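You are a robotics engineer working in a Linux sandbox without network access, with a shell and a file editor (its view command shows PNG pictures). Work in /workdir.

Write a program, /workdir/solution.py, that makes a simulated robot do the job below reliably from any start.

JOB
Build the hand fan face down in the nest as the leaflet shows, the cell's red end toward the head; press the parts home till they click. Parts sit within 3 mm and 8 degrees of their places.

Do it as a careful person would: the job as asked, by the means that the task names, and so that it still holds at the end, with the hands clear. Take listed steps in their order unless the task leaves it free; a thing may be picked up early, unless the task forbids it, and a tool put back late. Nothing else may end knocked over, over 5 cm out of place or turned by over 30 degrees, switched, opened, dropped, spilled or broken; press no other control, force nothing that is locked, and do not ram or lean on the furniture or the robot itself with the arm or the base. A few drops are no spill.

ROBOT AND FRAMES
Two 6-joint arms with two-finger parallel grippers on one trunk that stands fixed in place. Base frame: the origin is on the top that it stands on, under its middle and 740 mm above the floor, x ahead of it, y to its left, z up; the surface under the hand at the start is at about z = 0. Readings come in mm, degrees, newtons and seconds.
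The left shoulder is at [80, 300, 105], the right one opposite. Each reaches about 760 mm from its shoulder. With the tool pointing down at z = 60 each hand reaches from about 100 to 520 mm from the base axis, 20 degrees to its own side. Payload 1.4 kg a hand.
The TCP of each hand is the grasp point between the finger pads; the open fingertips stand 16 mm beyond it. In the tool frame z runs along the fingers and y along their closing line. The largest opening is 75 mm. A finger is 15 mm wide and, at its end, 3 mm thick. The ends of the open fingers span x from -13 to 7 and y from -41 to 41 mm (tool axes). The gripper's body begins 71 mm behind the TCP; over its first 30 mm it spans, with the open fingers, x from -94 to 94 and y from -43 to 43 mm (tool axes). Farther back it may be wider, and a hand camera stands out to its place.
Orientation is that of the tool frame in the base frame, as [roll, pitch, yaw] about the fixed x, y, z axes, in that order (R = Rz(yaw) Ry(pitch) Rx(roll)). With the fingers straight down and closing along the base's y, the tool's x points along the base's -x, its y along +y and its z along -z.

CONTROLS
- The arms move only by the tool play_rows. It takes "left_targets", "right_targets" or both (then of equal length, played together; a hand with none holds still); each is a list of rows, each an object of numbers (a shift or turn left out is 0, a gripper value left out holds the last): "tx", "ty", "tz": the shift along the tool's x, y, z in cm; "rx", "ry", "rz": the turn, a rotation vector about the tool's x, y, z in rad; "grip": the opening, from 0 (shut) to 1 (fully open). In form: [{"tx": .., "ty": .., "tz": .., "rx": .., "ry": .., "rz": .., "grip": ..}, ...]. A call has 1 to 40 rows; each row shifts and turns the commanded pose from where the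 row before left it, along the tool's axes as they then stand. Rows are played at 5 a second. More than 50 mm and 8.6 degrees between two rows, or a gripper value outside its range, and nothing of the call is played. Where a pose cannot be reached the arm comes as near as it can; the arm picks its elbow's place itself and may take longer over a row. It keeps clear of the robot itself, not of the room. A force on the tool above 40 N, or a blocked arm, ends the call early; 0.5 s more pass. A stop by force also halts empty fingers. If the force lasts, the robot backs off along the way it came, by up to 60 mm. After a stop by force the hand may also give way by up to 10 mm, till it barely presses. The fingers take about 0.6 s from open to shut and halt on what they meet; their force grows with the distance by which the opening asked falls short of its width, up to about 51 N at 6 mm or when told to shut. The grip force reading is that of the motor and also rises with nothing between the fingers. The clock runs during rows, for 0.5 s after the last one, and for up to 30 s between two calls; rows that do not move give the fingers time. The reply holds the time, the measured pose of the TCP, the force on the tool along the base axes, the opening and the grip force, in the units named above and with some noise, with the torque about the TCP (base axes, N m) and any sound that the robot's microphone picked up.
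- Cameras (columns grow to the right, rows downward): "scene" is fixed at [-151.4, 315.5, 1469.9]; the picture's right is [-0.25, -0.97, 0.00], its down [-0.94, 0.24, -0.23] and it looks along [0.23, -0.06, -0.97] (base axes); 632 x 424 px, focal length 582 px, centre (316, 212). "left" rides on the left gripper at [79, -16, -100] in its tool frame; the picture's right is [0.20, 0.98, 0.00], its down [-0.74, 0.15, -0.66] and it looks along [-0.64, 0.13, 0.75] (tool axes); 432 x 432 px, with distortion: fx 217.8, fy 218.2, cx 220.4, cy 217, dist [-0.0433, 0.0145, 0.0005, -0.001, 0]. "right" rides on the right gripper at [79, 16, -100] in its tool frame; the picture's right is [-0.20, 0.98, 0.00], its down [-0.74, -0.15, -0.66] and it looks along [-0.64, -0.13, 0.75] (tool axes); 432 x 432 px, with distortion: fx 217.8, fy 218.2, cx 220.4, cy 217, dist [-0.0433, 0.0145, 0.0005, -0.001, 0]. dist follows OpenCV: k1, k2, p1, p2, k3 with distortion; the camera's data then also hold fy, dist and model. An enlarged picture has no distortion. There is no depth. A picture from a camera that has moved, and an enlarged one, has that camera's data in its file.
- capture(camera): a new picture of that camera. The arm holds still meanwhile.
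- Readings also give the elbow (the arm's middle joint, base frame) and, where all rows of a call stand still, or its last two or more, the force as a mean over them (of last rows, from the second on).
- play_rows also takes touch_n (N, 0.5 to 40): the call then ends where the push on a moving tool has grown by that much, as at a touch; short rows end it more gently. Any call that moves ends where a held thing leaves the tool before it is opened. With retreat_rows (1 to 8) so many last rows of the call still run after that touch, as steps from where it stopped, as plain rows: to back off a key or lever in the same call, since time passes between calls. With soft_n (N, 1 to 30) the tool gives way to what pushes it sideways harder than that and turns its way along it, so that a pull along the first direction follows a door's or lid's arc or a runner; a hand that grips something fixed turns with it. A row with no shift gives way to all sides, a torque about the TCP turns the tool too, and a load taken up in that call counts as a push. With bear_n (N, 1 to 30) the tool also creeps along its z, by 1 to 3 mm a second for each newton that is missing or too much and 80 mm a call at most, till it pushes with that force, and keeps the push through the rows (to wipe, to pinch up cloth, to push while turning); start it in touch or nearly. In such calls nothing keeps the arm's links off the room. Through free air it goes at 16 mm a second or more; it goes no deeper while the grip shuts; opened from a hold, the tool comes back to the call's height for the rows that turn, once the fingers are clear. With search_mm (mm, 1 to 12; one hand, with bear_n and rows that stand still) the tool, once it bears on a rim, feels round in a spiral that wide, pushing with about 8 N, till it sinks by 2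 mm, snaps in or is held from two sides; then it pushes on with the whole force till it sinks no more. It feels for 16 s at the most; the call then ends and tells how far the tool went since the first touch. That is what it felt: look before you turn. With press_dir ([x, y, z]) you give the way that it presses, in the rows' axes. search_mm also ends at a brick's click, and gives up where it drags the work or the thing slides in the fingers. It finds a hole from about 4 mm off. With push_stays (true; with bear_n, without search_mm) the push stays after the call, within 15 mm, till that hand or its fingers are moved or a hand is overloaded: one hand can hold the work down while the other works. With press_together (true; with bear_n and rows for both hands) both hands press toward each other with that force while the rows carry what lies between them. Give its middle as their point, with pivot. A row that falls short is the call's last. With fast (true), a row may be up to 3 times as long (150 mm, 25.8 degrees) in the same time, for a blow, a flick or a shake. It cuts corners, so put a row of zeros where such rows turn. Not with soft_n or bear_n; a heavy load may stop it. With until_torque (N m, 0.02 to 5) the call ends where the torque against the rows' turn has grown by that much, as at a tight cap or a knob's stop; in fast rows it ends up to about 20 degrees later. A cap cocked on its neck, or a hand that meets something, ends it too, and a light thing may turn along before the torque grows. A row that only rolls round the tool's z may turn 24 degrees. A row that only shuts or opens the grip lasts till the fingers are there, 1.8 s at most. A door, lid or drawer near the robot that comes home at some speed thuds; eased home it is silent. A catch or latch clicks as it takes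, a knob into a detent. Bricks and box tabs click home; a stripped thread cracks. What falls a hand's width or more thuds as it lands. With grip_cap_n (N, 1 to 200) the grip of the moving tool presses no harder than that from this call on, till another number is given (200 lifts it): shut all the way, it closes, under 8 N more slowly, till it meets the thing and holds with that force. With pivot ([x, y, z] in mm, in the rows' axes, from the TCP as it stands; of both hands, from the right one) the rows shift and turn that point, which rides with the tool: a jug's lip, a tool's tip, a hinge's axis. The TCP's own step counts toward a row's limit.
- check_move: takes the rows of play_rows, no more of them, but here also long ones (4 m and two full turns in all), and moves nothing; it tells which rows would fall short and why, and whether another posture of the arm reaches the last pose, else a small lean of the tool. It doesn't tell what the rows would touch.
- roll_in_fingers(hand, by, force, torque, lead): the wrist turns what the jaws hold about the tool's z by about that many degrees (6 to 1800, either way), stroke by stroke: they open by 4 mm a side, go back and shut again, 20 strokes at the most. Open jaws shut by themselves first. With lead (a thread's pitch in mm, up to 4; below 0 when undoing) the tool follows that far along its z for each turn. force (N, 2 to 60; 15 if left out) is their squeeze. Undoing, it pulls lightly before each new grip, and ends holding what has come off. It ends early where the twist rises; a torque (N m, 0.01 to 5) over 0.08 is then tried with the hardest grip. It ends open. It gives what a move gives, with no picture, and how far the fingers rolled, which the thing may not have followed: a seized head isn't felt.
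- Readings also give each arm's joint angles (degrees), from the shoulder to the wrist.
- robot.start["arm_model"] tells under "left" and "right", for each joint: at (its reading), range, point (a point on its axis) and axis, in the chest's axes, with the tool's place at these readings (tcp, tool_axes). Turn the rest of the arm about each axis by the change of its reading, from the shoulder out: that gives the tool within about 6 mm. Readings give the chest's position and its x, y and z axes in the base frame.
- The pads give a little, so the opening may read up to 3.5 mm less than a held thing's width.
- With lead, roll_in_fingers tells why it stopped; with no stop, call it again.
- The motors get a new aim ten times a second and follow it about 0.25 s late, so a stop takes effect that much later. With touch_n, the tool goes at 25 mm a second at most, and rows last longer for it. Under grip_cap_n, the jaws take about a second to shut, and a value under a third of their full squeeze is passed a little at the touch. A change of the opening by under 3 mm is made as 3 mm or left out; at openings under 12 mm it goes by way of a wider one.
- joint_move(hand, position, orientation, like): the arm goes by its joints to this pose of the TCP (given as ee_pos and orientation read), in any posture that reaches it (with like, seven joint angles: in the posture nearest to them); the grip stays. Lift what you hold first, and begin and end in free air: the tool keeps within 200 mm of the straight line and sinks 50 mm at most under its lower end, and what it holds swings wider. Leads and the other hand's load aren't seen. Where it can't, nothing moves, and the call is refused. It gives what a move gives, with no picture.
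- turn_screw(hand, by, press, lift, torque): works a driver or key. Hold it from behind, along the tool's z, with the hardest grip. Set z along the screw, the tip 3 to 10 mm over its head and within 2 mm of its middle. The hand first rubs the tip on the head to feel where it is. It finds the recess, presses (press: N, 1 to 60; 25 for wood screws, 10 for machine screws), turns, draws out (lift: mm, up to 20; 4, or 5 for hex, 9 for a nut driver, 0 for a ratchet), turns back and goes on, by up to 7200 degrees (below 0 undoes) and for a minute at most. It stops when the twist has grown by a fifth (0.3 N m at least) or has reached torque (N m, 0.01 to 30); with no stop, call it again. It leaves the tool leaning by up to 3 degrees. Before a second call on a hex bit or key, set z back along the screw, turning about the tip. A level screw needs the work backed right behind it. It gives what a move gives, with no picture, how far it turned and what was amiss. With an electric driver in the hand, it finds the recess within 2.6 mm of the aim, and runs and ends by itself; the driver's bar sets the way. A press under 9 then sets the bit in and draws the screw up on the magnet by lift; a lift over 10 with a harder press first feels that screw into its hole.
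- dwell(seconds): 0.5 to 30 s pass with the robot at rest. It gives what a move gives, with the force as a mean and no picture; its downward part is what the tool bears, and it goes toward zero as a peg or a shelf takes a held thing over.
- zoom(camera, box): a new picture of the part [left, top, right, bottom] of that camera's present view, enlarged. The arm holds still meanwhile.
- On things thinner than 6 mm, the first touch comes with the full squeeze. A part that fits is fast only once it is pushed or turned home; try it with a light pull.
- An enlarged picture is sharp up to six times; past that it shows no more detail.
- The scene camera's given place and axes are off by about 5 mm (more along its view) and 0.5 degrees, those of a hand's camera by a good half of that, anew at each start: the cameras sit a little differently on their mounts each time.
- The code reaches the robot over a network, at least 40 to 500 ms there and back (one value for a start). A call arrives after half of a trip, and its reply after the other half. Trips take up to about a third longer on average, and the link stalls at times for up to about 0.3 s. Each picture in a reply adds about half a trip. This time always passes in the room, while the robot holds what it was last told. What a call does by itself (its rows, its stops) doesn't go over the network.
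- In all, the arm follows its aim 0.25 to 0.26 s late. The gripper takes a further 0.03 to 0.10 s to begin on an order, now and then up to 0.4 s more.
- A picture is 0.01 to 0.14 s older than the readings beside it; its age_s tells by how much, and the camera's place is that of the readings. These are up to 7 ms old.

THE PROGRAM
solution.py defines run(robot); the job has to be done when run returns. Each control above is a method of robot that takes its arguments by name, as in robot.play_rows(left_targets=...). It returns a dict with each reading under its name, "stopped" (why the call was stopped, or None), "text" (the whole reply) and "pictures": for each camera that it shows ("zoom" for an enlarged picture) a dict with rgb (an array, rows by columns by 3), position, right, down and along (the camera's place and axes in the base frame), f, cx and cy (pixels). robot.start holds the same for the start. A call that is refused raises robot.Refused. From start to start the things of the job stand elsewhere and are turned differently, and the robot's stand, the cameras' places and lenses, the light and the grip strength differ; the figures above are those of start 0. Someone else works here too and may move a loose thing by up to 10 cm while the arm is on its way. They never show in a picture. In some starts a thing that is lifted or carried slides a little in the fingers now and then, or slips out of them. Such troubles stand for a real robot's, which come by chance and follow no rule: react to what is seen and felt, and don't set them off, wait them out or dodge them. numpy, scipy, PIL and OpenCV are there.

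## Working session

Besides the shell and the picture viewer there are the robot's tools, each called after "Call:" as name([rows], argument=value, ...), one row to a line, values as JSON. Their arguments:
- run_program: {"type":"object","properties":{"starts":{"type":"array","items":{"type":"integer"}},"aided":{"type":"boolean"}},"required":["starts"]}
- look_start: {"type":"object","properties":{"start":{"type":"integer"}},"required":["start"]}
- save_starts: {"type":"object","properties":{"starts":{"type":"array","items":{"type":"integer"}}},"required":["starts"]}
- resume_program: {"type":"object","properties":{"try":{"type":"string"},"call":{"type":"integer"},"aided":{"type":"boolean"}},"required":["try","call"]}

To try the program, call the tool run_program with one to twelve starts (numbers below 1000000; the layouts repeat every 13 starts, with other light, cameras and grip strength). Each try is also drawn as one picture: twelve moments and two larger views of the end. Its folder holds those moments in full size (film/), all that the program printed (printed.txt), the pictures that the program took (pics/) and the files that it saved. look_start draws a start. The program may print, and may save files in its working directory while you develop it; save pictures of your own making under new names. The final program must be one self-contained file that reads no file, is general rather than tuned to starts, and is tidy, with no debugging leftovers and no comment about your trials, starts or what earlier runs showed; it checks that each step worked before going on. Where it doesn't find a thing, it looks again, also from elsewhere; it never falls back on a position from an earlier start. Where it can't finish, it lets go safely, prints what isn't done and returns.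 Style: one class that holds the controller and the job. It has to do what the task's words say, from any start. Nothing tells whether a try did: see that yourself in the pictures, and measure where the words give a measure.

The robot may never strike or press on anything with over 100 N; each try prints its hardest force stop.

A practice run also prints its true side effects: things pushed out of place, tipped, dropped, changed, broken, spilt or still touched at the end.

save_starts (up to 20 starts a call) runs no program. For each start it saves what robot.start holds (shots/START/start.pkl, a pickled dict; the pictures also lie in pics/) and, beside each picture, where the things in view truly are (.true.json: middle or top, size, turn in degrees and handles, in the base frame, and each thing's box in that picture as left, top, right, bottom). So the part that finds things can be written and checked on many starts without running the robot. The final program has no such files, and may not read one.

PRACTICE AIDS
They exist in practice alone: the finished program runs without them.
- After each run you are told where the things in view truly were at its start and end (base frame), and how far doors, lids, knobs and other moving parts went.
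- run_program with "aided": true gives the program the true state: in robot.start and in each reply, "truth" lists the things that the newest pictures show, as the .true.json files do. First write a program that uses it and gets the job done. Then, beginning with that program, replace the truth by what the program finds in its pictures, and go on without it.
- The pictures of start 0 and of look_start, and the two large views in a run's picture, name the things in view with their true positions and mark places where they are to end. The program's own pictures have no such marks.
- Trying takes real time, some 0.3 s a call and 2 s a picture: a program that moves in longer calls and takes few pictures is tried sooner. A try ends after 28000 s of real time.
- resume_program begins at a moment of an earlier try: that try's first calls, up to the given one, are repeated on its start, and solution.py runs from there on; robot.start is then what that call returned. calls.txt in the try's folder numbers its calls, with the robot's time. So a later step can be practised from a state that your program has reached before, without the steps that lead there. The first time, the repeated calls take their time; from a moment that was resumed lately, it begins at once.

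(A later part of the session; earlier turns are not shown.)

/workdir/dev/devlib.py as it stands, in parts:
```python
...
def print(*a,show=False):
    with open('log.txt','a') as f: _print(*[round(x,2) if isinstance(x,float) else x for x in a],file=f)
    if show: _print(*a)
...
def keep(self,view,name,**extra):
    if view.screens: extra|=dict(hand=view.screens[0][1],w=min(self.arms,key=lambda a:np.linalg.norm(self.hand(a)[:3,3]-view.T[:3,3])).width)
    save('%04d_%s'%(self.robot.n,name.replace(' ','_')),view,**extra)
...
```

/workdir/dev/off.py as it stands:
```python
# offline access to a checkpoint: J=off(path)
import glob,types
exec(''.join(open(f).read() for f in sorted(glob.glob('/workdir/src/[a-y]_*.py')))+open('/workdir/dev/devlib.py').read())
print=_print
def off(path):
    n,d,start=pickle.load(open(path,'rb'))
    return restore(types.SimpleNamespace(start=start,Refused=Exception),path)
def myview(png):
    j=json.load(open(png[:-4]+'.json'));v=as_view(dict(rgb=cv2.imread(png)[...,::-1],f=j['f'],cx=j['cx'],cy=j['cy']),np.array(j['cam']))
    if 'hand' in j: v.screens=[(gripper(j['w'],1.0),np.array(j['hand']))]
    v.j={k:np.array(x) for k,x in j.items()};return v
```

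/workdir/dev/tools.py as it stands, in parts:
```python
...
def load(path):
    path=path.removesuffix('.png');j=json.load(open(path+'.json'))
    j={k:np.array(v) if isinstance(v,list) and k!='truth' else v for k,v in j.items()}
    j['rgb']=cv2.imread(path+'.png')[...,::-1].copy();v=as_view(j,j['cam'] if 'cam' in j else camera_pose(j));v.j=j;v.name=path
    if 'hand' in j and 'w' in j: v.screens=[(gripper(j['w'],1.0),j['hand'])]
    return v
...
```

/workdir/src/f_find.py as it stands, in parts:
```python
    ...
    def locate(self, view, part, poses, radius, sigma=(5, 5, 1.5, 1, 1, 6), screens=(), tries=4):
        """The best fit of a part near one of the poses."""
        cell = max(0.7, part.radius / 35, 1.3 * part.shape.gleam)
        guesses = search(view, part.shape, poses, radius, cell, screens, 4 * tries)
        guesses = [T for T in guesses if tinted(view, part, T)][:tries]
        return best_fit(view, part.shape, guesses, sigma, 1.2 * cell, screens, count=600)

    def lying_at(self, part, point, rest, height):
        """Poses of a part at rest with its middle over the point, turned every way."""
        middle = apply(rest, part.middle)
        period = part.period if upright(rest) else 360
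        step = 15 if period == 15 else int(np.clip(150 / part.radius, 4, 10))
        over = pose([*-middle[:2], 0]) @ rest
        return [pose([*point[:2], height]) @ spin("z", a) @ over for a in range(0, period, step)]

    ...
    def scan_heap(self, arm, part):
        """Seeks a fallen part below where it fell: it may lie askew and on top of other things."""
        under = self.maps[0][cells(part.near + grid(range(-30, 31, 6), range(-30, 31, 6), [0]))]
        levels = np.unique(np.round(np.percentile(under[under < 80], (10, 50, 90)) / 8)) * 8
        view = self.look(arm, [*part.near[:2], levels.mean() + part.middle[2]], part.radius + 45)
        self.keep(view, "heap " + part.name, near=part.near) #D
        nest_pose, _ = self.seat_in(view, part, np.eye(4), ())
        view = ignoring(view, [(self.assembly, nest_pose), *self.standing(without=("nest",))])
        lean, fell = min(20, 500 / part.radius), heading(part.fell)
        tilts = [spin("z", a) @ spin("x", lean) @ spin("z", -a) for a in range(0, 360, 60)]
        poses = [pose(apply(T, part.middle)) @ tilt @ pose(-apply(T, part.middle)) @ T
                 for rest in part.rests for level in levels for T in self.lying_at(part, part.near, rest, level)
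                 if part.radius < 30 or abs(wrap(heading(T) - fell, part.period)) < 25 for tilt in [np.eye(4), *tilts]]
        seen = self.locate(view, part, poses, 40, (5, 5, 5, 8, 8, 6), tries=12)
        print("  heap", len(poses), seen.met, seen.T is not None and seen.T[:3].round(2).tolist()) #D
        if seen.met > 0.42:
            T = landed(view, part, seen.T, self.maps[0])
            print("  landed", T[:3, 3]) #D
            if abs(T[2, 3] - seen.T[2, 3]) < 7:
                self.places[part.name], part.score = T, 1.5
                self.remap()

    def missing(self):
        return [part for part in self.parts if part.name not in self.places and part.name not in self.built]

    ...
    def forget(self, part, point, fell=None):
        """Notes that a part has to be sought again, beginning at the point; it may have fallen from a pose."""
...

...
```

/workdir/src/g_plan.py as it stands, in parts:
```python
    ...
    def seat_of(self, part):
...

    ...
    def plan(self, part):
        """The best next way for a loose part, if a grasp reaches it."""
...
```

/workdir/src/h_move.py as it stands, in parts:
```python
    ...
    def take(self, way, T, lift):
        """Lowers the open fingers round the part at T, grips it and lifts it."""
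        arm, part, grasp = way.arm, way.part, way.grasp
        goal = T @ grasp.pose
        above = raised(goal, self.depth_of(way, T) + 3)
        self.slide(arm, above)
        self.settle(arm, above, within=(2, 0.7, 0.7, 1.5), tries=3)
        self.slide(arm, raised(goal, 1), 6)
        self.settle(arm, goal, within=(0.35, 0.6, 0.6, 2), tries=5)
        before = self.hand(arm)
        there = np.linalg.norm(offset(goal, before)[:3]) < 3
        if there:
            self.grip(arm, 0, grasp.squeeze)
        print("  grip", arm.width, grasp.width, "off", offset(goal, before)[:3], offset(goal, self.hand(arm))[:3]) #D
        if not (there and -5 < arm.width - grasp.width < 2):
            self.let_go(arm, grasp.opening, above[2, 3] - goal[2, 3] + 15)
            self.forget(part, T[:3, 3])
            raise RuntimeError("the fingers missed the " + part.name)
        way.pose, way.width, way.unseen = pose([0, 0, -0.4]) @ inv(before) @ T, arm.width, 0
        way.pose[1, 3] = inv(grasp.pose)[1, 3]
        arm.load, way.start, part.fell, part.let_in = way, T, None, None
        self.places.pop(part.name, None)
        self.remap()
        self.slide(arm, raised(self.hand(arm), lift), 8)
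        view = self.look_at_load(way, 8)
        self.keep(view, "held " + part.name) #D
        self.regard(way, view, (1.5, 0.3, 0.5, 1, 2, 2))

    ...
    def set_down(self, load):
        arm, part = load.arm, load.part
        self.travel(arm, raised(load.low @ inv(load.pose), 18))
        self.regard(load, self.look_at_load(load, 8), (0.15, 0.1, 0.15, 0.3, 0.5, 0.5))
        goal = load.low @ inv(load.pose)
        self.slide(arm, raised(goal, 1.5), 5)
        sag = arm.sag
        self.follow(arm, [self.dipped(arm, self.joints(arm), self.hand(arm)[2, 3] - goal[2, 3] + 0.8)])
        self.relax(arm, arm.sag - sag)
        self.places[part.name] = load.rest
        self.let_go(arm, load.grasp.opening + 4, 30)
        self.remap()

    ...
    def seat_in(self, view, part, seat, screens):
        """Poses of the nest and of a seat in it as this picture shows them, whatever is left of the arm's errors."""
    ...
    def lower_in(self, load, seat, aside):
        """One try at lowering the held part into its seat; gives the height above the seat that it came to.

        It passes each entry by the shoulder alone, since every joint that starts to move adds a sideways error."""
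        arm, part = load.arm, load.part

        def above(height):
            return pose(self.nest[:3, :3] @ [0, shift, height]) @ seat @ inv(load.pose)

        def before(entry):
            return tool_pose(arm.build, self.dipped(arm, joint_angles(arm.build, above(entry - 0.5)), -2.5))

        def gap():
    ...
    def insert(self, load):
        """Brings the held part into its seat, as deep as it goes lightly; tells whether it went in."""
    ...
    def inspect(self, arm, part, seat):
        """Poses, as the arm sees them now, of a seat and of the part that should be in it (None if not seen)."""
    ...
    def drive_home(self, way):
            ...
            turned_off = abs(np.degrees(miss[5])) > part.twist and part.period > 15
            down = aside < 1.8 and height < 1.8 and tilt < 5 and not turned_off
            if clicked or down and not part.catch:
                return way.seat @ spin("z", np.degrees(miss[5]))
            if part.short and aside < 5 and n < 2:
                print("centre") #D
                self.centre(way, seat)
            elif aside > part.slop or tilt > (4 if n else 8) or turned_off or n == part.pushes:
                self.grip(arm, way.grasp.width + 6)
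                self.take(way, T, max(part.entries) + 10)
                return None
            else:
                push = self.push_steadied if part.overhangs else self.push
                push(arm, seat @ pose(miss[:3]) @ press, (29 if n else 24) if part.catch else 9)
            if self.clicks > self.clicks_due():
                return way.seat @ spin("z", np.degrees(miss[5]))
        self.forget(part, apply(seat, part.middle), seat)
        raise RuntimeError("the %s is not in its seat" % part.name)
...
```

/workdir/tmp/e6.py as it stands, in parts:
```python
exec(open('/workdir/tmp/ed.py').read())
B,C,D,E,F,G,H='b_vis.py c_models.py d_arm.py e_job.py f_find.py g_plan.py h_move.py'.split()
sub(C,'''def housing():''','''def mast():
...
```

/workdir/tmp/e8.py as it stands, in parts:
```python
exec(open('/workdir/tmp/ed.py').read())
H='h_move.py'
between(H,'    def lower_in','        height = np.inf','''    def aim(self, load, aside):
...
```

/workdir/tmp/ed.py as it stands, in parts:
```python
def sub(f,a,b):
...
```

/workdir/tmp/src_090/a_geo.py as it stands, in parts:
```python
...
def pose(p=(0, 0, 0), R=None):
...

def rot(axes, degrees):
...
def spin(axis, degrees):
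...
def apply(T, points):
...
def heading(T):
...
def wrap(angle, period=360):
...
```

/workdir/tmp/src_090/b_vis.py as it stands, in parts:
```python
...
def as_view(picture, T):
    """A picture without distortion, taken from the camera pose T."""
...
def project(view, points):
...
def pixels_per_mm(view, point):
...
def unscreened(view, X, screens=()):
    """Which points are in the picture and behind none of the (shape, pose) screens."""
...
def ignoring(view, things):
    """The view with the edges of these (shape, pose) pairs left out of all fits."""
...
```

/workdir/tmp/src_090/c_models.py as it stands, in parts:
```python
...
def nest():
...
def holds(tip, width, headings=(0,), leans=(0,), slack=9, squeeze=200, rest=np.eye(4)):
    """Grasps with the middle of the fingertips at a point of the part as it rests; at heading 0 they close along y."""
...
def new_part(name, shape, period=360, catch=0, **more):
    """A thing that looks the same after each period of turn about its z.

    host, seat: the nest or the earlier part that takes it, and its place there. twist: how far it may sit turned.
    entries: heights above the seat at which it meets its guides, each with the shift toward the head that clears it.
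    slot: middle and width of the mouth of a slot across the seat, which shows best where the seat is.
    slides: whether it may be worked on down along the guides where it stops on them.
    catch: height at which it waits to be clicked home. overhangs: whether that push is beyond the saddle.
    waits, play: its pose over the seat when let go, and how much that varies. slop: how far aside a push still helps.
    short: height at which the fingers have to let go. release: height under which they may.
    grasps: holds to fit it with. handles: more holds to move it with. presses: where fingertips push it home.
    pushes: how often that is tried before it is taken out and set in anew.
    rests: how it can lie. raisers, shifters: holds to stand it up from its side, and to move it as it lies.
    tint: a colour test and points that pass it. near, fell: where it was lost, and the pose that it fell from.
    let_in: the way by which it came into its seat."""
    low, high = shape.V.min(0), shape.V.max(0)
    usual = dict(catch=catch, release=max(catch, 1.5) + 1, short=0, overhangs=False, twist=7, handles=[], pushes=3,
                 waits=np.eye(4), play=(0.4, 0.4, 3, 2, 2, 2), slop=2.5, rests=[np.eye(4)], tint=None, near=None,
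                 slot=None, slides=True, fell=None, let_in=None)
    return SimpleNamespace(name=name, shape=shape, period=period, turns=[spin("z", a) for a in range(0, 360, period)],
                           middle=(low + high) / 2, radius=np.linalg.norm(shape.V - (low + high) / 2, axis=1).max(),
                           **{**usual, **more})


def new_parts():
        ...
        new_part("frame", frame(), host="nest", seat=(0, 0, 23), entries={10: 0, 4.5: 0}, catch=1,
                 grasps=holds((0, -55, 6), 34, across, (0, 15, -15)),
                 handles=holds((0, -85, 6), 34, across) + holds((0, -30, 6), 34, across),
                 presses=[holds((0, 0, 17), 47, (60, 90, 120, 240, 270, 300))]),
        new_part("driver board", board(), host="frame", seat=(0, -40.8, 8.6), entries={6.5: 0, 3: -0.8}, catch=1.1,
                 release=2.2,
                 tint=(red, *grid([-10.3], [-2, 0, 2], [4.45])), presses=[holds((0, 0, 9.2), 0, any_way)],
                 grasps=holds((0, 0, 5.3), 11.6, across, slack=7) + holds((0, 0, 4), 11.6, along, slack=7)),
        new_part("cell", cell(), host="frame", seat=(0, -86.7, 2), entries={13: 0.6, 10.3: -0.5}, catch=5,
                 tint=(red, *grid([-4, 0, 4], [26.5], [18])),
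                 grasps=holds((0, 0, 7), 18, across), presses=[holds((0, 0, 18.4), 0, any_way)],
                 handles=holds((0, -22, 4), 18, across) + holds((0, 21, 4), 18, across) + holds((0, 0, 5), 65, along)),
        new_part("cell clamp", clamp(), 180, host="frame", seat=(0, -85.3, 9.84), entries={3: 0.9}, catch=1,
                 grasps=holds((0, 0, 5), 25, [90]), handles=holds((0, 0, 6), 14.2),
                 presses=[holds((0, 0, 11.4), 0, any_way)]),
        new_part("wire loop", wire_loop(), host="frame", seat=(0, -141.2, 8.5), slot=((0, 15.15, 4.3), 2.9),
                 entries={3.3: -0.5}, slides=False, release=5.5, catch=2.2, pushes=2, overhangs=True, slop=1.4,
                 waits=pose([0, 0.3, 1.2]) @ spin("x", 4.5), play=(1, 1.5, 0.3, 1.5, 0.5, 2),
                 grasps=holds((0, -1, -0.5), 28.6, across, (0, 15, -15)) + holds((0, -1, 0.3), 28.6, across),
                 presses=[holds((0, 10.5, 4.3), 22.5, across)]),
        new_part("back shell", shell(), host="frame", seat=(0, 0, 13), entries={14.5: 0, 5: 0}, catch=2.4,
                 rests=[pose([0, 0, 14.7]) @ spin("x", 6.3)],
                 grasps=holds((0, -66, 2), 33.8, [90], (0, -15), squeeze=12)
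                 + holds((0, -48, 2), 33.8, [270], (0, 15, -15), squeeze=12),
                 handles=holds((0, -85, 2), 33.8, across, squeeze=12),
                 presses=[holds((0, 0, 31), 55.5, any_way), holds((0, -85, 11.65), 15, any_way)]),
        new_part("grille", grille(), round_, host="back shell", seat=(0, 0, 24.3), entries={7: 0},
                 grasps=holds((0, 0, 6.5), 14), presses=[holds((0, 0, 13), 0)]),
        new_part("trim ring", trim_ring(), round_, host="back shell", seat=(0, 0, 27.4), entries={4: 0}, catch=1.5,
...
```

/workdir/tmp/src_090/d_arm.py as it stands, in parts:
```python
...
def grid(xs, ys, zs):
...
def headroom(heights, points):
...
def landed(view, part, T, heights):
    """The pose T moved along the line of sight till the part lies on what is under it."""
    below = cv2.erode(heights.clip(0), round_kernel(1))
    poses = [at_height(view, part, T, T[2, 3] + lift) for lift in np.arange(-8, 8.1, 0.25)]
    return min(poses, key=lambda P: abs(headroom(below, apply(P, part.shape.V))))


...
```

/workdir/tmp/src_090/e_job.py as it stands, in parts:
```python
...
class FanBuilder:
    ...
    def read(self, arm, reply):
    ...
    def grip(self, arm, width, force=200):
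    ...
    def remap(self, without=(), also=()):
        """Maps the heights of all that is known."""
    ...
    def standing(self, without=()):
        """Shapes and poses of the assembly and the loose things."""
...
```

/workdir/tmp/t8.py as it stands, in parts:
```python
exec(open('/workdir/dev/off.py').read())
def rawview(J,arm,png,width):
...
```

```bash
cd /workdir; python3 - <<'E'
import sys; sys.path.insert(0,'tmp')
from ed import *
sub('c_models.py','entries={13: 0.6, 10.3: -0.5}','entries={13: 0.6, 10.3: -0.15}')
sub('c_models.py','entries={3: 0.9}','entries={3: 1.1}')
sub('c_models.py','handles=holds((0, 0, 6), 14.2),','handles=holds((0, 0, 6), 14.2) + holds((0, 0, 8), 25, [90]),')
sub('c_models.py','    let_in: the way by which it came into its seat."""','    let_in: the way by which it came into its seat. removals: how often it had to be taken out again."""')
sub('c_models.py','fell=None, let_in=None)','fell=None, let_in=None, removals=0)')
sub('h_move.py','''        arm, part = load.arm, load.part

        def above(height):
            return pose(self.nest[:3, :3] @ [0, shift, height])''','''        arm, part = load.arm, load.part
        change = (0, 0.4, -0.4)[part.removals % 3]

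        def above(height):
            return pose(self.nest[:3, :3] @ [0, shift + change, height])''')
sub('h_move.py','''        It passes each entry by the shoulder alone, since every joint that starts to move adds a sideways error."""''','''        It passes each entry by the shoulder alone, since every joint that starts to move adds a sideways error.
        A part that had to be taken out again is set in a little further toward the head or the tail."""''')
sub('h_move.py','''                self.grip(arm, way.grasp.width + 6)
                self.take(way, T,''','''                part.removals += 1
                self.grip(arm, way.grasp.width + 6)
                self.take(way, T,''')
sub('h_move.py','''            self.forget(part, T[:3, 3])
            raise RuntimeError("the fingers missed''','''            self.forget(part, T[:3, 3], T if part.let_in else None)
            raise RuntimeError("the fingers missed''')
E
cat > tmp/t10.py <<'E'
exec(open('/workdir/tmp/t8.py').read().split("if __name__")[0])
J=off(glob.glob('runs/091_start101/cp_*over_cell_clamp.pk')[0]);arm=[a for a in J.arms if a.side=='left'][0];load=arm.load;part=load.part
J.keep=J.drawn=lambda *a,**k:None
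P='runs/090_start101/pics/%d_zoom.png'
v=rawview(J,arm,P%724,0);J.look=lambda *a:v;arm.load=None
seat,T=J.inspect(arm,part,load.seat);print(T is not None)
J.forget(part,apply(seat,part.middle),seat);J.remap()
for n in (724,741,745,753):
    v=rawview(J,arm,P%n,0);J.places.pop(part.name,None);J.remap();t=time.time()
    print(n,'unscreened',unscreened(v, part.near + grid([-30, 30], [-30, 30], [-15])).all());J.scan_heap(arm,part);print(time.time()-t)
J.places[part.name]=pose([274,175,32.84],rot('z',97));J.remap()
arm.q=arm.rest;way=J.plan(part);print(way and (way.ease,way.seat is not None,way.grasp.lean,way.grasp.width,way.grasp.pose[2,3]))
E
python3 tmp/t10.py; awk 'length>120 && !/#D$/{print FILENAME": "FNR}' src/*.py
```

```text
  nest [-0.3  -0.54 -0.27 -0.07 -0.08 -0.27] 0.5290643518093594
  work [-0.02  0.03 -0.03  0.    0.   -0.04] 0.519254167594659
  placed [  1.8    6.71   4.46  -2.7  -15.49  -0.27] 0.29596557236868304 9.748340020844196 0.4324953189533798 32.19225384379397 ASKEW
True
724 unscreened False
  nest [-0.29 -0.54 -0.32 -0.08 -0.08 -0.27] 0.530748450634343
  work [-0.04  0.03 -0.04  0.    0.   -0.03] 0.5243118575998872
  heap 420 0.3982168844785805 [[1.0, 0.0, 0.04, 231.87], [-0.01, 0.96, 0.28, 166.3], [-0.04, -0.28, 0.96, 10.81]]
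2.0736513137817383
741 unscreened True
  nest [-1.15  0.13  0.23 -0.04  0.   -0.1 ] 0.599665566769219
  work [-0.32 -0.   -0.02 -0.01 -0.   -0.19] 0.5576485511561755
  heap 420 0.6050528219067495 [[0.99, -0.04, -0.13, 250.78], [0.06, 0.98, 0.17, 142.45], [0.12, -0.18, 0.98, 43.26]]
  landed [252.55 140.56  35.26]
1.739135980606079
745 unscreened False
  nest [ 0.32  1.39  0.56 -0.06 -0.01 -0.09] 0.5940842898560091
  work [-0.17  0.03 -0.01  0.   -0.   -0.12] 0.5609101589851522
  heap 420 0.5014275875886255 [[1.0, -0.1, 0.0, 270.24], [0.1, 1.0, 0.01, 168.51], [-0.01, -0.01, 1.0, 11.36]]
  landed [270.75 169.28  19.36]
1.3070769309997559
753 unscreened True
  nest [-0.08 -1.27  0.03 -0.03 -0.   -0.06] 0.6079852256256216
  work [-0.16  0.22 -0.02 -0.01  0.01 -0.01] 0.5451381118409822
  heap 420 0.6105614709070525 [[0.01, -0.9, -0.43, 213.07], [1.0, 0.01, 0.01, 169.98], [0.0, -0.43, 0.9, 10.31]]
  landed [208.85 168.74  18.31]
1.5217368602752686
(np.float64(0.9658027343437449), False, 0, 25, np.float64(24.0))
```

```bash
cd /workdir; grep -n -A9 -E "^def (red|pale|tinted|green|as_view|ignoring|best_fit)\(" src/b_vis.py src/c_models.py | cut -d- -f3- | cut -c1-125 | head -75; cat > tmp/t10.py <<'E'
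exec(open('/workdir/tmp/t8.py').read().split("if __name__")[0])
import contextlib
J=off(glob.glob('runs/091_start101/cp_*over_cell_clamp.pk')[0]);arm=[a for a in J.arms if a.side=='left'][0];load=arm.load;part=load.part
J.keep=J.drawn=lambda *a,**k:None
P='runs/090_start101/pics/%d_zoom.png';arm.load=None
seat=J.nest@load.seat
J.forget(part,apply(seat,part.middle)+[6,0,0],seat);J.remap()
def cropped(n):
    j=json.load(open((P%n)[:-4]+'.json'));v=rawview(J,arm,P%n,0)
    def look(a,p,r):
        c=project(v,np.array(p));h=r*pixels_per_mm(v,np.array(p))*1.1;s=216/h
        M=np.array([[s,0,216-s*c[0]],[0,s,216-s*c[1]]]);im=cv2.warpAffine(v.rgb,M,(432,432),flags=cv2.INTER_CUBIC)
        w=as_view(dict(rgb=im,f=v.f*s,cx=216+s*(v.c[0]-c[0])+.5,cy=216+s*(v.c[1]-c[1])+.5),v.T);w.screens=v.screens;return w
    J.look=look;return v
for n in (741,753,761,770):
    v=cropped(n);J.places.pop(part.name,None);J.remap()
    print(n,'unscreened',unscreened(v, part.near + grid([-30, 30], [-30, 30], [-15])).all());J.scan_heap(arm,part)
E
python3 tmp/t10.py | grep -v -E "nest|work"
```

```text
src/b_vis.py:70:def as_view(picture, T):
    """A picture without distortion, taken from the camera pose T."""
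    rgb = picture["rgb"]
    return SimpleNamespace(T=T, rgb=rgb, f=picture["f"], c=np.array([picture["cx"], picture["cy"]]) - 0.5,
                           size=np.array(rgb.shape[1::-1]), smooth=cv2.GaussianBlur(np.float32(rgb), (0, 0), 0.7),
                           screens=[], responses={}, ignored=np.zeros(rgb.shape[:2], np.float32))


def project(view, points):
    X = apply(inv(view.T), points)

src/b_vis.py:127:def ignoring(view, things):
    """The view with the edges of these (shape, pose) pairs left out of all fits."""
    ignored = np.zeros_like(view.ignored)
    for shape, T in things:
        X = apply(T, on_edges(shape, *visible(view, shape, T, (), 5000))[0])
        for u, v in np.rint(project(view, X)).astype(int):
            cv2.circle(ignored, (u, v), 2, 1, -1)
    return SimpleNamespace(**{**vars(view), "ignored": ignored, "responses": {}})


src/b_vis.py:137:def green(view, clearly=0.07):
    r, g, b = view.smooth.transpose(2, 0, 1)
    return ((g - r) / (g + r + 10) > clearly) & (g > 0.95 * b)


def screened(view):
    """Mask of the pixels that the view's own hand covers."""
    mask = np.zeros(view.size[::-1], np.uint8)
    for shape, T in view.screens:
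        mask |= silhouette(view, shape, T)

src/b_vis.py:150:def red(r, g, b):
    return r - max(g, b) > 0.1 * (r + g + b + 30)


src/b_vis.py:154:def pale(r, g, b):
    return min(r, g, b) > 85


src/b_vis.py:158:def tinted(view, part, T):
    """Whether a part at T shows the colour that marks it."""
    if part.tint is None:
        return True
    test, *points = part.tint
    colours = sample(view.smooth, project(view, apply(T, points))[None])[0]
    return sum(test(*colour) for colour in colours) > len(points) / 2


def lines(view, X, along):

src/b_vis.py:283:def best_fit(view, shape, guesses, *args, **more):
    """The best of the fits that begin at the guesses."""
    fits = [fit([(view, shape)], T, *args, **more) for T in guesses]
    return max(fits, key=lambda f: f.gain, default=SimpleNamespace(T=None, met=0.0, gain=-np.inf))


def likelier(usual, unusual, margin):
    """The usual fit, unless the unusual one explains the picture clearly better."""
    better = unusual.met > max(0.4, usual.met + margin) and unusual.gain > 1.2 * max(usual.gain, 0) + 3
    return unusual if better else usual
741 unscreened True
  heap 280 0.5175921454073348 [[0.97, -0.01, -0.25, 258.32], [0.06, 0.98, 0.19, 141.26], [0.24, -0.2, 0.95, 38.79]]
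  landed [260.35 139.37  30.79]
753 unscreened True
  heap 280 0.37499604561940775 [[-0.03, -0.97, 0.26, 216.66], [1.0, -0.04, -0.02, 174.63], [0.03, 0.26, 0.97, 4.96]]
761 unscreened True
  heap 280 0.3905319188517523 [[-0.1, -0.9, -0.43, 224.2], [0.98, -0.01, -0.22, 178.47], [0.2, -0.44, 0.88, 7.81]]
770 unscreened True
  heap 280 0.4372279264036265 [[-0.98, -0.02, 0.22, 225.26], [0.09, -0.94, 0.32, 175.79], [0.2, 0.33, 0.92, 6.81]]
  landed [222.53 179.04  14.81]
```

```bash
cd /workdir; python3 - <<'E'
import sys; sys.path.insert(0,'tmp')
from ed import *
sub('c_models.py','''                 presses=[holds((0, 0, 11.4), 0, any_way)]),''','''                 tint=(red, *grid([-8, 0, 8], [-3, 3], [11.4])), presses=[holds((0, 0, 11.4), 0, any_way)]),''')
E
python3 tmp/t10.py | grep -v -E "nest|work"; sed -n '/^def search/,/^def fit/p' src/b_vis.py | head -50
```

```text
741 unscreened True
  heap 280 0.3929992870994287 [[-0.12, -0.98, -0.13, 283.09], [0.99, -0.13, 0.02, 174.74], [-0.04, -0.13, 0.99, 8.1]]
753 unscreened True
  heap 280 0.4227387194998547 [[-0.02, -1.0, -0.09, 267.95], [0.96, 0.0, -0.27, 176.8], [0.27, -0.09, 0.96, 40.89]]
  landed [266.22 176.42  42.64]
761 unscreened True
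  heap 280 0.43211037484285325 [[0.04, -0.98, -0.2, 299.52], [0.97, -0.01, 0.23, 166.65], [-0.23, -0.2, 0.95, 8.7]]
  landed [292.4  168.35  16.7 ]
770 unscreened True
  heap 280 0.4593749696862445 [[-0.01, -1.0, -0.03, 268.08], [0.94, -0.02, 0.35, 182.63], [-0.35, -0.02, 0.94, 40.78]]
  landed [268.69 182.19  39.78]
def search(view, shape, poses, radius, cell, screens=(), keep=4):
    """The best fitting few of the poses, each shifted level by up to the radius."""
    scale = pixels_per_mm(view, poses[0][:3, 3])
    shrink = max(1, round(cell * scale))
    n = int(min(radius * scale / shrink + 1, 150))
    maps = [cv2.copyMakeBorder(m, n, n, n, n, cv2.BORDER_CONSTANT, value=float(m.mean()))
            for m in responses(view, shrink)]
    found = []
    for T in poses:
        X, along = on_edges(shape, *visible(view, shape, T, screens, 350))
        if len(X) < 15:
            continue
        X = apply(T, X)
        uv, normal = lines(view, X, along @ T[:3, :3].T)
        kinds = np.round(np.arctan2(normal[:, 1], normal[:, 0]) * 8 / np.pi).astype(int) % 8
        cells = np.clip((uv + 0.5) / shrink, 0, np.array(maps[0].shape[::-1]) - 2 * n - 1).astype(int)
        score = sum(maps[k][v:v + 2 * n + 1, u:u + 2 * n + 1] for k, (u, v) in zip(kinds, cells)) / (len(X) + 10)
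        middle = X.mean(0)
        for _ in range(2):
            _, best, _, at = cv2.minMaxLoc(score)
            cv2.circle(score, at, 3, 0, -1)
            shift = ground(view, project(view, middle) + (np.array(at) - n) * shrink, middle[2]) - middle
            found.append((best, pose(shift) @ T))
    return [T for _, T in sorted(found, key=lambda f: -f[0])[:keep]]


def spread_of(sigma, axes=np.eye(4)):
    """Covariance for deviations given in mm and degrees along and about the axes of a pose."""
    R = np.kron(np.eye(2), axes[:3, :3])
    return R @ np.diag(np.r_[sigma[:3], np.radians(sigma[3:])] ** 2) @ R.T


def fit(sights, T, sigma, reach, screens=(), expected=None, count=700, bloom=0.05):
```

```bash
cd /workdir; python3 - <<'E'
import sys; sys.path.insert(0,'tmp')
from ed import *
s=open('src/f_find.py').read()
a=s.index('        levels = np.unique(np.round(');b=s.index('    def missing(self):')
s=s[:a]+'''        low, high = np.percentile(under[under < 80], (10, 90))
        view = self.look(arm, [*part.near[:2], (low + high) / 2 + part.middle[2]], part.radius + 45)
        self.keep(view, "heap " + part.name, near=part.near) #D
        nest_pose, _ = self.seat_in(view, part, np.eye(4), ())
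        view = ignoring(view, [(self.assembly, nest_pose), *self.standing(without=("nest",))])
        lean, fell, options = min(20, 500 / part.radius), heading(part.fell), []
        tilts = [np.eye(4)] + [spin("z", a) @ spin("x", lean) @ spin("z", -a) for a in range(0, 360, 60)]
        for level in np.arange(max(low, 0), high + 5, 8):
            poses = [pose(apply(T, part.middle)) @ tilt @ pose(-apply(T, part.middle)) @ T
                     for rest in part.rests for T in self.lying_at(part, part.near, rest, level)
                     if part.radius < 30 or abs(wrap(heading(T) - fell, part.period)) < 25 for tilt in tilts]
            seen = self.locate(view, part, poses, 40, (5, 5, 5, 8, 8, 6), tries=6)
            if seen.met > 0.42:
                T = landed(view, part, seen.T, self.maps[0])
                print("  heap", level, seen.met, seen.gain, seen.T[:3, 3], "landed", T[:3, 3], heading(T), T[2, 2]) #D
                options += [(seen.gain, T)] * bool(abs(T[2, 3] - seen.T[2, 3]) < 7)
        if options:
            self.places[part.name], part.score = max(options, key=lambda o: o[0])[1], 1.5
            self.remap()

'''+s[b:]
open('src/f_find.py','w').write(s)
E
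time python3 tmp/t10.py | grep -v -E "nest|work"; ls runs/0[5-9]*/my/*heap*.png | cut -c6- | tr '\n' ' '; grep -A1 -H "  heap" runs/076_*/log.txt runs/062_*/log.txt runs/091*/log.txt runs/055*/log.txt| cut -c6-170 | head -20
```

```text
741 unscreened True
  heap 18.0 0.5700725557707134 35.60730589709309 [279.16 174.95  26.89] landed [276.42 175.41  34.89] 97.1494899403242 0.9633802977005862
  heap 26.0 0.5403727507631058 32.93577826663523 [275.71 174.69  30.59] landed [274.61 174.89  33.84] 96.7330591376602 0.9968205906200139
  heap 34.0 0.5359822841656446 23.36036142123537 [275.17 173.24  38.46] landed [274.23 173.42  41.21] 90.94296701438536 0.9446721839552057
753 unscreened True
  heap 42.0 0.4210921984909637 22.239041253765336 [266.47 176.39  42.24] landed [266.23 176.34  42.49] 90.25436677523446 0.9584552269123195
761 unscreened True
  heap 10.0 0.44641036863313965 28.102032374898794 [297.52 167.19  10.67] landed [290.41 168.88  18.67] 89.0796321278701 0.9565588377599585
  heap 26.0 0.4429487066519657 27.715527355874254 [282.27 171.3   25.94] landed [275.19 172.96  33.94] 88.35096169628913 0.9703613036673309
770 unscreened True
  heap 10.0 0.4485684326552649 30.163405671532356 [289.13 172.21  13.07] landed [284.21 175.68  21.07] 96.3110263203483 0.8623527791873938
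  heap 26.0 0.4486526854348421 30.511160163635214 [276.6  177.8   28.11] landed [272.04 181.09  35.61] 92.34903473955892 0.9285314140198011
062_start61/my/0850_heap_back_shell.png 062_start61/my/0867_heap_back_shell.png 062_start61/my/0873_heap_back_shell.png 062_start61/my/0942_heap_back_shell.png 062_start61/my/1012_heap_back_shell.png 062_start61/my/1032_heap_back_shell.png 062_start61/my/1040_heap_back_shell.png 062_start61/my/1052_heap_back_shell.png 062_start61/my/1060_heap_back_shell.png 062_start61/my/1084_heap_back_shell.png 062_start61/my/1098_heap_back_shell.png 062_start61/my/1144_heap_back_shell.png 062_start62/my/0717_heap_cell_clamp.png 076_start75/my/0857_heap_wire_loop.png 076_start75/my/0873_heap_wire_loop.png 076_start83/my/0767_heap_wire_loop.png 076_start83/my/0783_heap_wire_loop.png 076_start83/my/0841_heap_wire_loop.png 076_start83/my/0849_heap_wire_loop.png 076_start83/my/0861_heap_wire_loop.png 076_start75/log.txt:  heap 728 0.38 [[0.38, 0.8, -0.47, 189.69], [-0.89, 0.45, 0.04, 182.99], [0.25, 0.4, 0.88, 32.67]]
076_start75/log.txt-doubt [273.54 173.69   8.  ] 50

076_start75/log.txt:  heap 728 0.49 [[0.52, 0.84, -0.12, 192.87], [-0.85, 0.53, 0.05, 181.52], [0.1, 0.08, 0.99, 32.85]]
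076_start75/log.txt-  landed [193.36 181.46  31.85]

076_start83/log.txt:  heap 728 0.33 [[0.99, -0.02, -0.13, 235.04], [-0.01, 0.98, -0.2, 177.5], [0.13, 0.2, 0.97, 30.59]]
076_start83/log.txt-doubt [272.18 175.     8.  ] 50

076_start83/log.txt:  heap 728 0.37 [[0.99, -0.17, -0.0, 180.78], [0.15, 0.87, -0.48, 177.63], [0.08, 0.47, 0.88, 28.06]]
076_start83/log.txt-doubt [192.18  95.     8.  ] 50

076_start83/log.txt:  heap 728 0.32 [[0.98, -0.18, -0.01, 180.09], [0.15, 0.86, -0.48, 177.01], [0.1, 0.47, 0.88, 28.18]]
076_start83/log.txt-  pedestal [('wire loop', 0.11)]

076_start83/log.txt:  heap 728 0.37 [[1.0, -0.08, -0.05, 182.77], [0.05, 0.92, -0.38, 177.61], [0.07, 0.38, 0.92, 29.02]]
076_start83/log.txt-  pedestal [('wire loop', 0.09)]

076_start83/log.txt:  heap 728 0.25 [[0.12, 0.91, -0.39, 184.67], [-0.99, 0.14, 0.02, 180.89], [0.08, 0.39, 0.92, 30.51]]
076_start83/log.txt-  pedestal [('wire loop', 0.1)]
real	0m11.595s
user	0m14.044s
sys	0m1.275s
```

```bash
cd /workdir; cat > tmp/t11.py <<'E'
exec(open('/workdir/dev/off.py').read())
for d,n,name in [('062_start62','0717','cell clamp'),('076_start75','0857','wire loop'),('076_start75','0873','wire loop'),('062_start61','0850','back shell'),('062_start61','0867','back shell')]:
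    cp=[c for c in sorted(glob.glob('runs/%s/cp_*trouble.pk'%d)) if int(c.split('cp_')[1][:4])<int(n)][-1]
    J=off(cp);part=J.things[name];v=myview('runs/%s/my/%s_heap_%s.png'%(d,n,name.replace(' ','_')));J.look=lambda *a:v;J.keep=lambda *a,**k:None
    if part.fell is None: part.fell=J.nest@J.seat_of(part)
    J.places.pop(name,None);J.remap();t=time.time();print(d,n,part.near);J.scan_heap(J.arms[0],part);print('->',J.places.get(name,np.eye(4))[:3,3],round(time.time()-t,1))
E
python3 tmp/t11.py | grep -v -E "nest|work" | sed -E 's/([0-9]\.[0-9]{2})[0-9]+/\1/g'; grep -A3 "  heap" runs/062_start62/log.txt | cut -c1-150; grep -A6 "heap 728 0.49" runs/076_start75/log.txt | cut -c1-150
```

```text
062_start62 0717 [247.71 173.45  38.33]
  heap 10.0 0.72 68.41 [268.19 173.72  28.26] landed [267.6  174.69  33.51] 94.42 0.99
  heap 18.0 0.73 70.23 [267.55 173.8   29.22] landed [267.13 174.5   32.97] 94.32 0.99
  heap 26.0 0.74 71.09 [267.46 173.9   29.88] landed [267.1  174.5   33.13] 94.32 0.99
  heap 34.0 0.74 71.43 [267.39 173.99  30.52] landed [266.59 175.34  37.77] 94.33 0.99
  heap 42.0 0.55 49.85 [263.79 174.8   38.79] landed [264.1  174.24  35.79] 92.70 0.96
-> [267.1  174.5   33.13] 2.4
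076_start75 0857 [193.54 173.69  33.02]
  heap 18.0 0.42 50.56 [189.51 180.23  18.46] landed [190.05 180.78  26.46] -63.24 0.87
-> [0. 0. 0.] 4.9
076_start75 0873 [193.54 173.69  33.02]
-> [0. 0. 0.] 5.2
062_start61 0850 [282.18 174.3   44.7 ]
  heap 10.0 0.52 421.47 [343.04 170.32  27.31] landed [341.01 172.86  35.31] -81.20 0.99
  heap 18.0 0.57 498.85 [335.97 173.73  37.28] landed [335.08 174.93  41.03] -82.05 0.99
  heap 26.0 0.60 533.57 [334.28 174.3   39.57] landed [332.41 176.87  47.57] -82.17 0.99
  heap 34.0 0.59 505.06 [333.95 174.91  40.34] landed [332.14 177.39  48.09] -82.03 0.99
  heap 42.0 0.54 424.99 [329.56 177.64  46.69] landed [327.78 180.2   54.69] -82.09 0.99
-> [335.08 174.93  41.03] 2.9
062_start61 0867 [326.01 171.88  46.76]
-> [0. 0. 0.] 3.4
  heap 420 0.7 [[-0.07, -1.0, 0.07, 266.49], [0.99, -0.06, 0.12, 172.51], [-0.11, 0.08, 0.99, 31.06]]
  landed [266.09 173.23  34.81]
plan cell clamp left direct 0.47 0
  sight [ 1.02 -0.27 -1.79  3.97 -2.52 -0.4 ] 0.55 r 242.91 free z -3.72
  heap 728 0.49 [[0.52, 0.84, -0.12, 192.87], [-0.85, 0.53, 0.05, 181.52], [0.1, 0.08, 0.99, 32.85]]
  landed [193.36 181.46  31.85]
TROUBLE no grasp reaches the wire loop
== checkpoint 873 trouble t 1590 cpu 115
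TROUBLE no grasp reaches the wire loop
== checkpoint 873 trouble t 1590 cpu 115
TROUBLE no grasp reaches the wire loop
```

```bash
cd /workdir; awk '/^plan cell clamp/{f=1} /built cell clamp/{f=0} f' runs/062_start62/log.txt | grep -v -E "settle|nest \[|work \[" | cut -c1-140 | head -32; for d in runs/089_*; do awk '/^plan cell clamp/{f=1} /built cell clamp/{f=0} f' $d/log.txt | grep -E "lowered|relaxed|placed" | head -3 | sed -E 's/\] [0-9].*/]/; s/ +/ /g' | tr '\n' ' '; echo; done; sed -n '640,660p' runs/090_start101/calls.txt | tr '\n' ';'; grep -n zoom runs/090_start101/calls.txt | awk -F'[: ]' '$2>600 && $2<720{printf "%s:%s ",$2,$3}'
```

```text
plan cell clamp left direct 0.9 0
  sight [ 2.29 -2.57 -1.58  0.1  -0.05 -0.02] 0.71 r 319.24 free z -2.15
  grip 23.9 25 off [ 0.69  0.28 -0.22] [ 0.5   0.79 -0.13]
  in hand [-0.32  0.4  -0.28  0.32  0.02 -0.8 ] 0.67 43.7 0.67 43.7 
== checkpoint 635 over cell clamp t 1137 cpu 98
  in hand [ 0.03 -0.01  0.02 -0.06 -0.33  0.02] 0.59 35.86 0.68 44.94 
  in hand [-0.01  0.01 -0.02 -0.04 -0.04  0.03] 0.62 38.31 0.66 45.63 
  start [0.33 1.51 5.06] dipped [0.03 0.3  0.57]
  lowered [0.03 0.3  0.57] [-0.5 -0.1 -0.3]
  visual gap [-0.74  0.1   0.81] encoder [ 0.28 -0.03  0.58] yaw 0.1 0.75
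  strain [ 0.11 -0.04  0.06 -0.04  0.05  0.07]
  relaxed [0.03 0.4  0.57] [-0.7  0.  -0.2]
  placed [ 0.94 -0.33 -0.87 -4.31  0.85  0.31] 0.66 65.74 0.66 77.51 
  push 24 [-1.09  0.19  0.04] [ 1.4 -0.7 30.1]
  placed [ 0.89 -0.29 -0.67 -4.6   0.92  0.28] 0.67 71.74 0.67 78.19 
  grip 23.9 25 off [-0.48  0.07  0.35] [-0.38  0.06  0.38]
  in hand [ 1.    0.39 -0.14  0.32  1.71 -0.15] 0.72 51.87 0.72 51.87 
== checkpoint 686 over cell clamp t 1221 cpu 105
  in hand [ 0.03 -0.01  0.02 -0.01 -0.28  0.01] 0.61 40.44 0.67 45.98 
  in hand [-0.02  0.03 -0.02  0.    0.08  0.07] 0.61 41.89 0.59 45.24 
  start [1.09 1.14 4.92] dipped [0.65 0.89 2.22]
  slid [0.26 0.47 0.48]
  lowered [0.26 0.47 0.48] [-0.1 -0.1  1. ]
  visual gap [ 1.16 -0.51  0.37] encoder [ 0.48 -0.15  0.47] yaw -0.4 0.73
  strain [-0.01  0.31  0.05 -0.07 -0.07 -0.13]
  relaxed [0.06 0.27 0.58] [ 0.5 -0.4 -1. ]
  placed [-0.08  0.05  1.84 -1.25  1.24 -1.03] 0.23 -3.66 0.26 2.43 
TROUBLE the cell clamp is not in its seat
== checkpoint 711 trouble t 1266 cpu 110
doubt [247.71 173.45   8.  ] 50
  heap 420 0.7 [[-0.07, -1.0, 0.07, 266.49], [0.99, -0.06, 0.12, 172.51], [-0.11, 0.08, 0.99, 31.06]]
  landed [266.09 173.23  34.81]
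 lowered [-0.76 1.26 -0.23] [-0.6 -0.1 1.3]  relaxed [-0.43 1.39 -0.25] [-0.2 -0.5 0. ]  placed [ 0.32 0.07 1.03 -0.08 0.15 0.29] 
 lowered [0.07 0.81 0.74] [-1.4 0.9 0. ]  relaxed [0.3 0.93 1.14] [ 0. 0.4 -0.9]  placed [ 0.32 0.06 1.03 -0.27 0.41 0.22] 
 lowered [-0.3 0.72 0.91] [ 0. -0.4 1.2]  relaxed [0. 0.9 0.11] [-0.1 -0.2 -0.4]  placed [ 0.09 -0.01 1.45 -1.23 0.03 -2.3 ] 
 lowered [-0.46 0.9 1.21] [-1.6 -0.2 0.8]  relaxed [-0.34 0.93 1.14] [ 0.1 -0.2 -0.6]  placed [ 0.2 -0.04 1.03 -0.54 0.74 0.54] 
 lowered [-0.43 1.58 0.53] [-0.1 0.5 0. ]  relaxed [-0.43 1.69 0.23] [-0.6 0. -0.5]  placed [ 0.09 -0.03 1.18 -0.83 0.65 -0.03] 
 lowered [-0.48 0.37 0.37] [-1.5 1. 0. ]  relaxed [-0.19 0.8 0.37] [ 0.8 -0.1 0. ]  placed [0.3 0.06 1.16 0.16 0.6 0.26] 
 lowered [-0.43 0.92 0.12] [0.8 0.5 0.7]  relaxed [-0.28 1.04 0.03] [-0.4 -0.3 -0.5]  placed [-0.2 0.11 0.93 0.15 -0.09 -0.21] 
 lowered [0.16 0.35 0.88] [-1.1 0.7 0.7]  relaxed [0.35 0.25 0.98] [-0.5 0.6 -0.5]  placed [-0.02 -0.04 0.99 -1.33 -0.39 -0.38] 
 lowered [-0.93 0.11 0.16] [ 0.2 -0.1 2.8]  relaxed [0.08 0.2 0.36] [0.6 0.2 1.4]  placed [ 0.65 -0.28 -1.22 -4.42 0.51 0.57] 
 lowered [0.06 0.16 0.05] [ 1. -0.3 1.7]  relaxed [0.42 0.45 0.05] [0.4 0.1 0.4]  placed [ 0.09 0.24 0.63 -0.7 -0.17 0.16] 
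 lowered [-0.18 0.62 -0.17] [-0.6 0. -0.7]  relaxed [-0.28 0.72 -0.07] [ 0.3 0. -0.1]  placed [0.13 0.08 0.92 0.32 0.69 0.83] 
 lowered [0. 0.59 1.21] [-0.1 0.3 0.3]  relaxed [-0.1 0.59 1.21] [-0.3 -0.1 -0.7]  placed [ 0.11 0.16 1.38 -0.7 0.2 -0.27] 
640 957.7 s play_rows;641 959.2 s play_rows;642 960.9 s play_rows;643 962.0 s play_rows;644 962.3 s zoom;645 968.0 s play_rows;646 969.1 s play_rows;647 969.5 s zoom;648 971.8 s play_rows;649 972.8 s play_rows;650 973.2 s zoom;651 975.4 s play_rows;652 976.6 s play_rows;653 977.9 s play_rows;654 979.2 s play_rows;655 980.4 s play_rows;656 981.7 s play_rows;657 983.0 s play_rows;658 984.2 s play_rows;659 985.5 s play_rows;660 986.8 s play_rows;622:928.3 634:949.3 644:962.3 647:969.5 650:973.2 668:997.6 684:1021.1 688:1025.9 692:1032.2 696:1039.3 700:1045.2 704:1052.3 708:1057.4 712:1062.5 716:1067.5 
```

```bash
cd /workdir; python3 - <<'E'
import sys; sys.path.insert(0,'tmp')
from ed import *
sub('c_models.py','entries={3: 1.1}, catch=1,','entries={3: 1.1}, catch=1.3,')
sub('f_find.py','(5, 5, 5, 8, 8, 6), tries=6)','(5, 5, 5, 8, 8, 6), tries=12)')
sub('f_find.py','np.arange(max(low, 0), high + 5, 8)','np.arange(max(low, 0), high + 4, 5)')
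E
python3 tmp/t11.py | grep -v -E "nest|work" | sed -E 's/([0-9]\.[0-9]{2})[0-9]+/\1/g' | cut -c1-110; python3 tmp/t10.py | grep -v -E "nest|work"| sed -E 's/([0-9]\.[0-9]{2})[0-9]+/\1/g'; grep -n -A4 "  heap" runs/062_start61/log.txt | cut -c1-130 | head -12
```

```text
062_start62 0717 [247.71 173.45  38.33]
  heap 10.0 0.72 68.41 [268.19 173.72  28.26] landed [267.6  174.69  33.51] 94.42 0.99
  heap 15.0 0.73 67.38 [268.15 173.77  28.72] landed [267.61 174.65  33.47] 94.39 0.99
  heap 20.0 0.73 69.57 [267.53 173.82  29.36] landed [267.11 174.52  33.11] 94.32 0.99
  heap 25.0 0.74 71.39 [267.48 173.89  29.8 ] landed [266.6  175.38  37.8 ] 94.31 0.99
  heap 30.0 0.78 74.08 [269.09 172.39  29.82] landed [268.43 173.49  35.57] 94.08 0.98
  heap 35.0 0.74 71.70 [267.38 174.01  30.58] landed [267.11 174.47  33.08] 94.31 0.99
  heap 40.0 0.73 71.53 [267.34 174.06  30.95] landed [266.59 175.32  37.7 ] 94.29 0.99
  heap 45.0 0.58 52.00 [265.13 175.41  35.32] landed [264.49 176.52  41.32] 94.72 0.98
-> [268.43 173.49  35.57] 4.5
076_start75 0857 [193.54 173.69  33.02]
  heap 20.0 0.42 49.61 [189.58 180.28  19.36] landed [190.12 180.83  27.36] -63.13 0.87
-> [0. 0. 0.] 8.5
076_start75 0873 [193.54 173.69  33.02]
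-> [0. 0. 0.] 8.2
062_start61 0850 [282.18 174.3   44.7 ]
  heap 10.0 0.52 421.47 [343.04 170.32  27.31] landed [341.01 172.86  35.31] -81.20 0.99
  heap 15.0 0.53 435.33 [339.82 171.38  32.09] landed [337.87 173.95  40.09] -81.08 0.99
  heap 20.0 0.60 525.58 [334.95 173.86  38.52] landed [333.07 176.43  46.52] -82.21 0.99
  heap 25.0 0.59 530.89 [334.57 174.06  39.09] landed [332.69 176.63  47.09] -82.25 0.99
  heap 30.0 0.59 537.46 [334.39 173.96  39.19] landed [332.51 176.52  47.19] -82.47 0.99
  heap 35.0 0.57 494.32 [333.97 174.51  40.47] landed [332.41 176.67  47.22] -81.69 0.99
  heap 40.0 0.54 449.25 [329.59 176.26  46.64] landed [329.32 176.66  47.89] -83.03 0.99
  heap 45.0 0.51 412.80 [329.74 175.99  47.09] landed [329.52 176.31  48.09] -83.90 0.99
-> [332.41 176.67  47.22] 5.0
062_start61 0867 [326.01 171.88  46.76]
  heap 25.0 0.42 317.30 [339.57 177.15  45.84] landed [337.19 175.62  53.84] -83.37 0.98
-> [0. 0. 0.] 5.8
741 unscreened True
  heap 15.0 0.47 28.90 [280.14 174.94  23.34] landed [277.4  175.4   31.34] 96.29 0.96
  heap 20.0 0.54 32.11 [279.12 174.97  27.06] landed [276.38 175.43  35.06] 97.36 0.96
  heap 25.0 0.53 32.26 [275.8  174.69  30.4 ] landed [274.62 174.9   33.9 ] 96.75 0.99
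  heap 30.0 0.53 32.54 [275.06 174.71  32.38] landed [274.64 174.78  33.63] 96.83 0.99
  heap 35.0 0.52 30.98 [273.78 174.64  35.76] landed [274.37 174.54  34.01] 96.85 0.99
  heap 40.0 0.51 31.12 [273.34 174.62  36.98] landed [273.68 174.55  35.98] 96.96 0.99
  heap 45.0 0.49 26.62 [274.14 176.88  42.81] landed [276.2  176.53  36.81] 98.18 0.92
753 unscreened True
  heap 40.0 0.43 23.67 [268.55 176.93  40.42] landed [266.33 176.44  42.67] 90.28 0.95
761 unscreened True
  heap 10.0 0.44 28.10 [297.52 167.19  10.67] landed [290.41 168.88  18.67] 89.07 0.95
  heap 20.0 0.42 25.57 [285.64 170.48  22.35] landed [278.55 172.14  30.35] 87.45 0.97
  heap 25.0 0.44 27.41 [282.45 171.27  25.72] landed [275.37 172.93  33.72] 88.31 0.97
  heap 30.0 0.43 26.58 [279.39 172.16  28.81] landed [272.98 173.66  36.06] 87.66 0.97
770 unscreened True
  heap 10.0 0.44 30.16 [289.13 172.21  13.07] landed [284.21 175.68  21.07] 96.31 0.86
  heap 45.0 0.44 31.48 [265.41 184.16  44.96] landed [268.59 181.83  39.71] 90.63 0.93
594:  heap 252 0.54 [[0.12, 0.99, 0.03, 329.59], [-0.99, 0.12, 0.04, 176.26], [0.04, -0.04, 1.0, 46.64]]
595-  landed [329.32 176.66  47.89]
596-plan back shell left direct 0.94 0
597-  sight [-3.31 -4.78 -1.13 -1.12  2.51  0.05] 0.51 r 295.22 free z -1.07
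598-      settle [-0.33  0.04 -1.97] [0.52 0.   0.   0.  ]
--
608:  heap 252 0.39 [[0.12, 0.98, -0.14, 336.69], [-0.99, 0.12, -0.02, 176.73], [-0.0, 0.14, 0.99, 50.39]]
609-doubt [406.01 171.88   8.  ] 50
610-  nest [ 1.17 -0.3   0.16 -0.06 -0.04  0.18] 0.48
611-  work [-0.11  0.19 -0.01 -0.   -0.   -0.03] 0.38
612:  heap 252 0.44 [[0.11, 0.99, -0.09, 340.78], [-0.99, 0.11, 0.05, 173.7], [0.06, 0.09, 0.99, 58.65]]
613-  landed [339.97 173.95  54.65]
```

```bash
cd /workdir; python3 - <<'E'
import sys; sys.path.insert(0,'tmp')
from ed import *
sub('d_arm.py','key=lambda P: abs(headroom(below, apply(P, part.shape.V))))','key=lambda P: abs(headroom(below, apply(P, part.shape.V))) + abs(P[2, 3] - T[2, 3]) / 10)')
E
sed "s#/workdir/src/#/workdir/tmp/src_090/#" dev/off.py > tmp/off_old.py; sed "s#dev/off.py#tmp/off_old.py#" tmp/t11.py > tmp/t11o.py; python3 tmp/t11o.py | grep -v -E "nest|work" | sed -E 's/([0-9]\.[0-9]{2})[0-9]+/\1/g' | cut -c1-130 | grep -A3 076; python3 tmp/t11.py | grep -E "^->|^0"
```

```text
076_start75 0857 [193.54 173.69  33.02]
  heap 728 0.38 [[0.38, 0.8, -0.47, 189.69], [-0.89, 0.45, 0.04, 182.99], [0.25, 0.4, 0.88, 32.67]]
-> [0. 0. 0.] 3.0
076_start75 0873 [193.54 173.69  33.02]
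  heap 728 0.48 [[0.52, 0.84, -0.12, 192.87], [-0.85, 0.53, 0.05, 181.52], [0.1, 0.08, 0.99, 32.85]]
  landed [193.36 181.46  31.85]
-> [193.36 181.46  31.85] 3.1
062_start62 0717 [247.71 173.45  38.33]
-> [268.46 173.44  35.32] 4.4
076_start75 0857 [193.54 173.69  33.02]
-> [0. 0. 0.] 9.1
076_start75 0873 [193.54 173.69  33.02]
-> [0. 0. 0.] 8.9
062_start61 0850 [282.18 174.3   44.7 ]
-> [332.41 176.67  47.22] 5.2
062_start61 0867 [326.01 171.88  46.76]
-> [0. 0. 0.] 5.3
```

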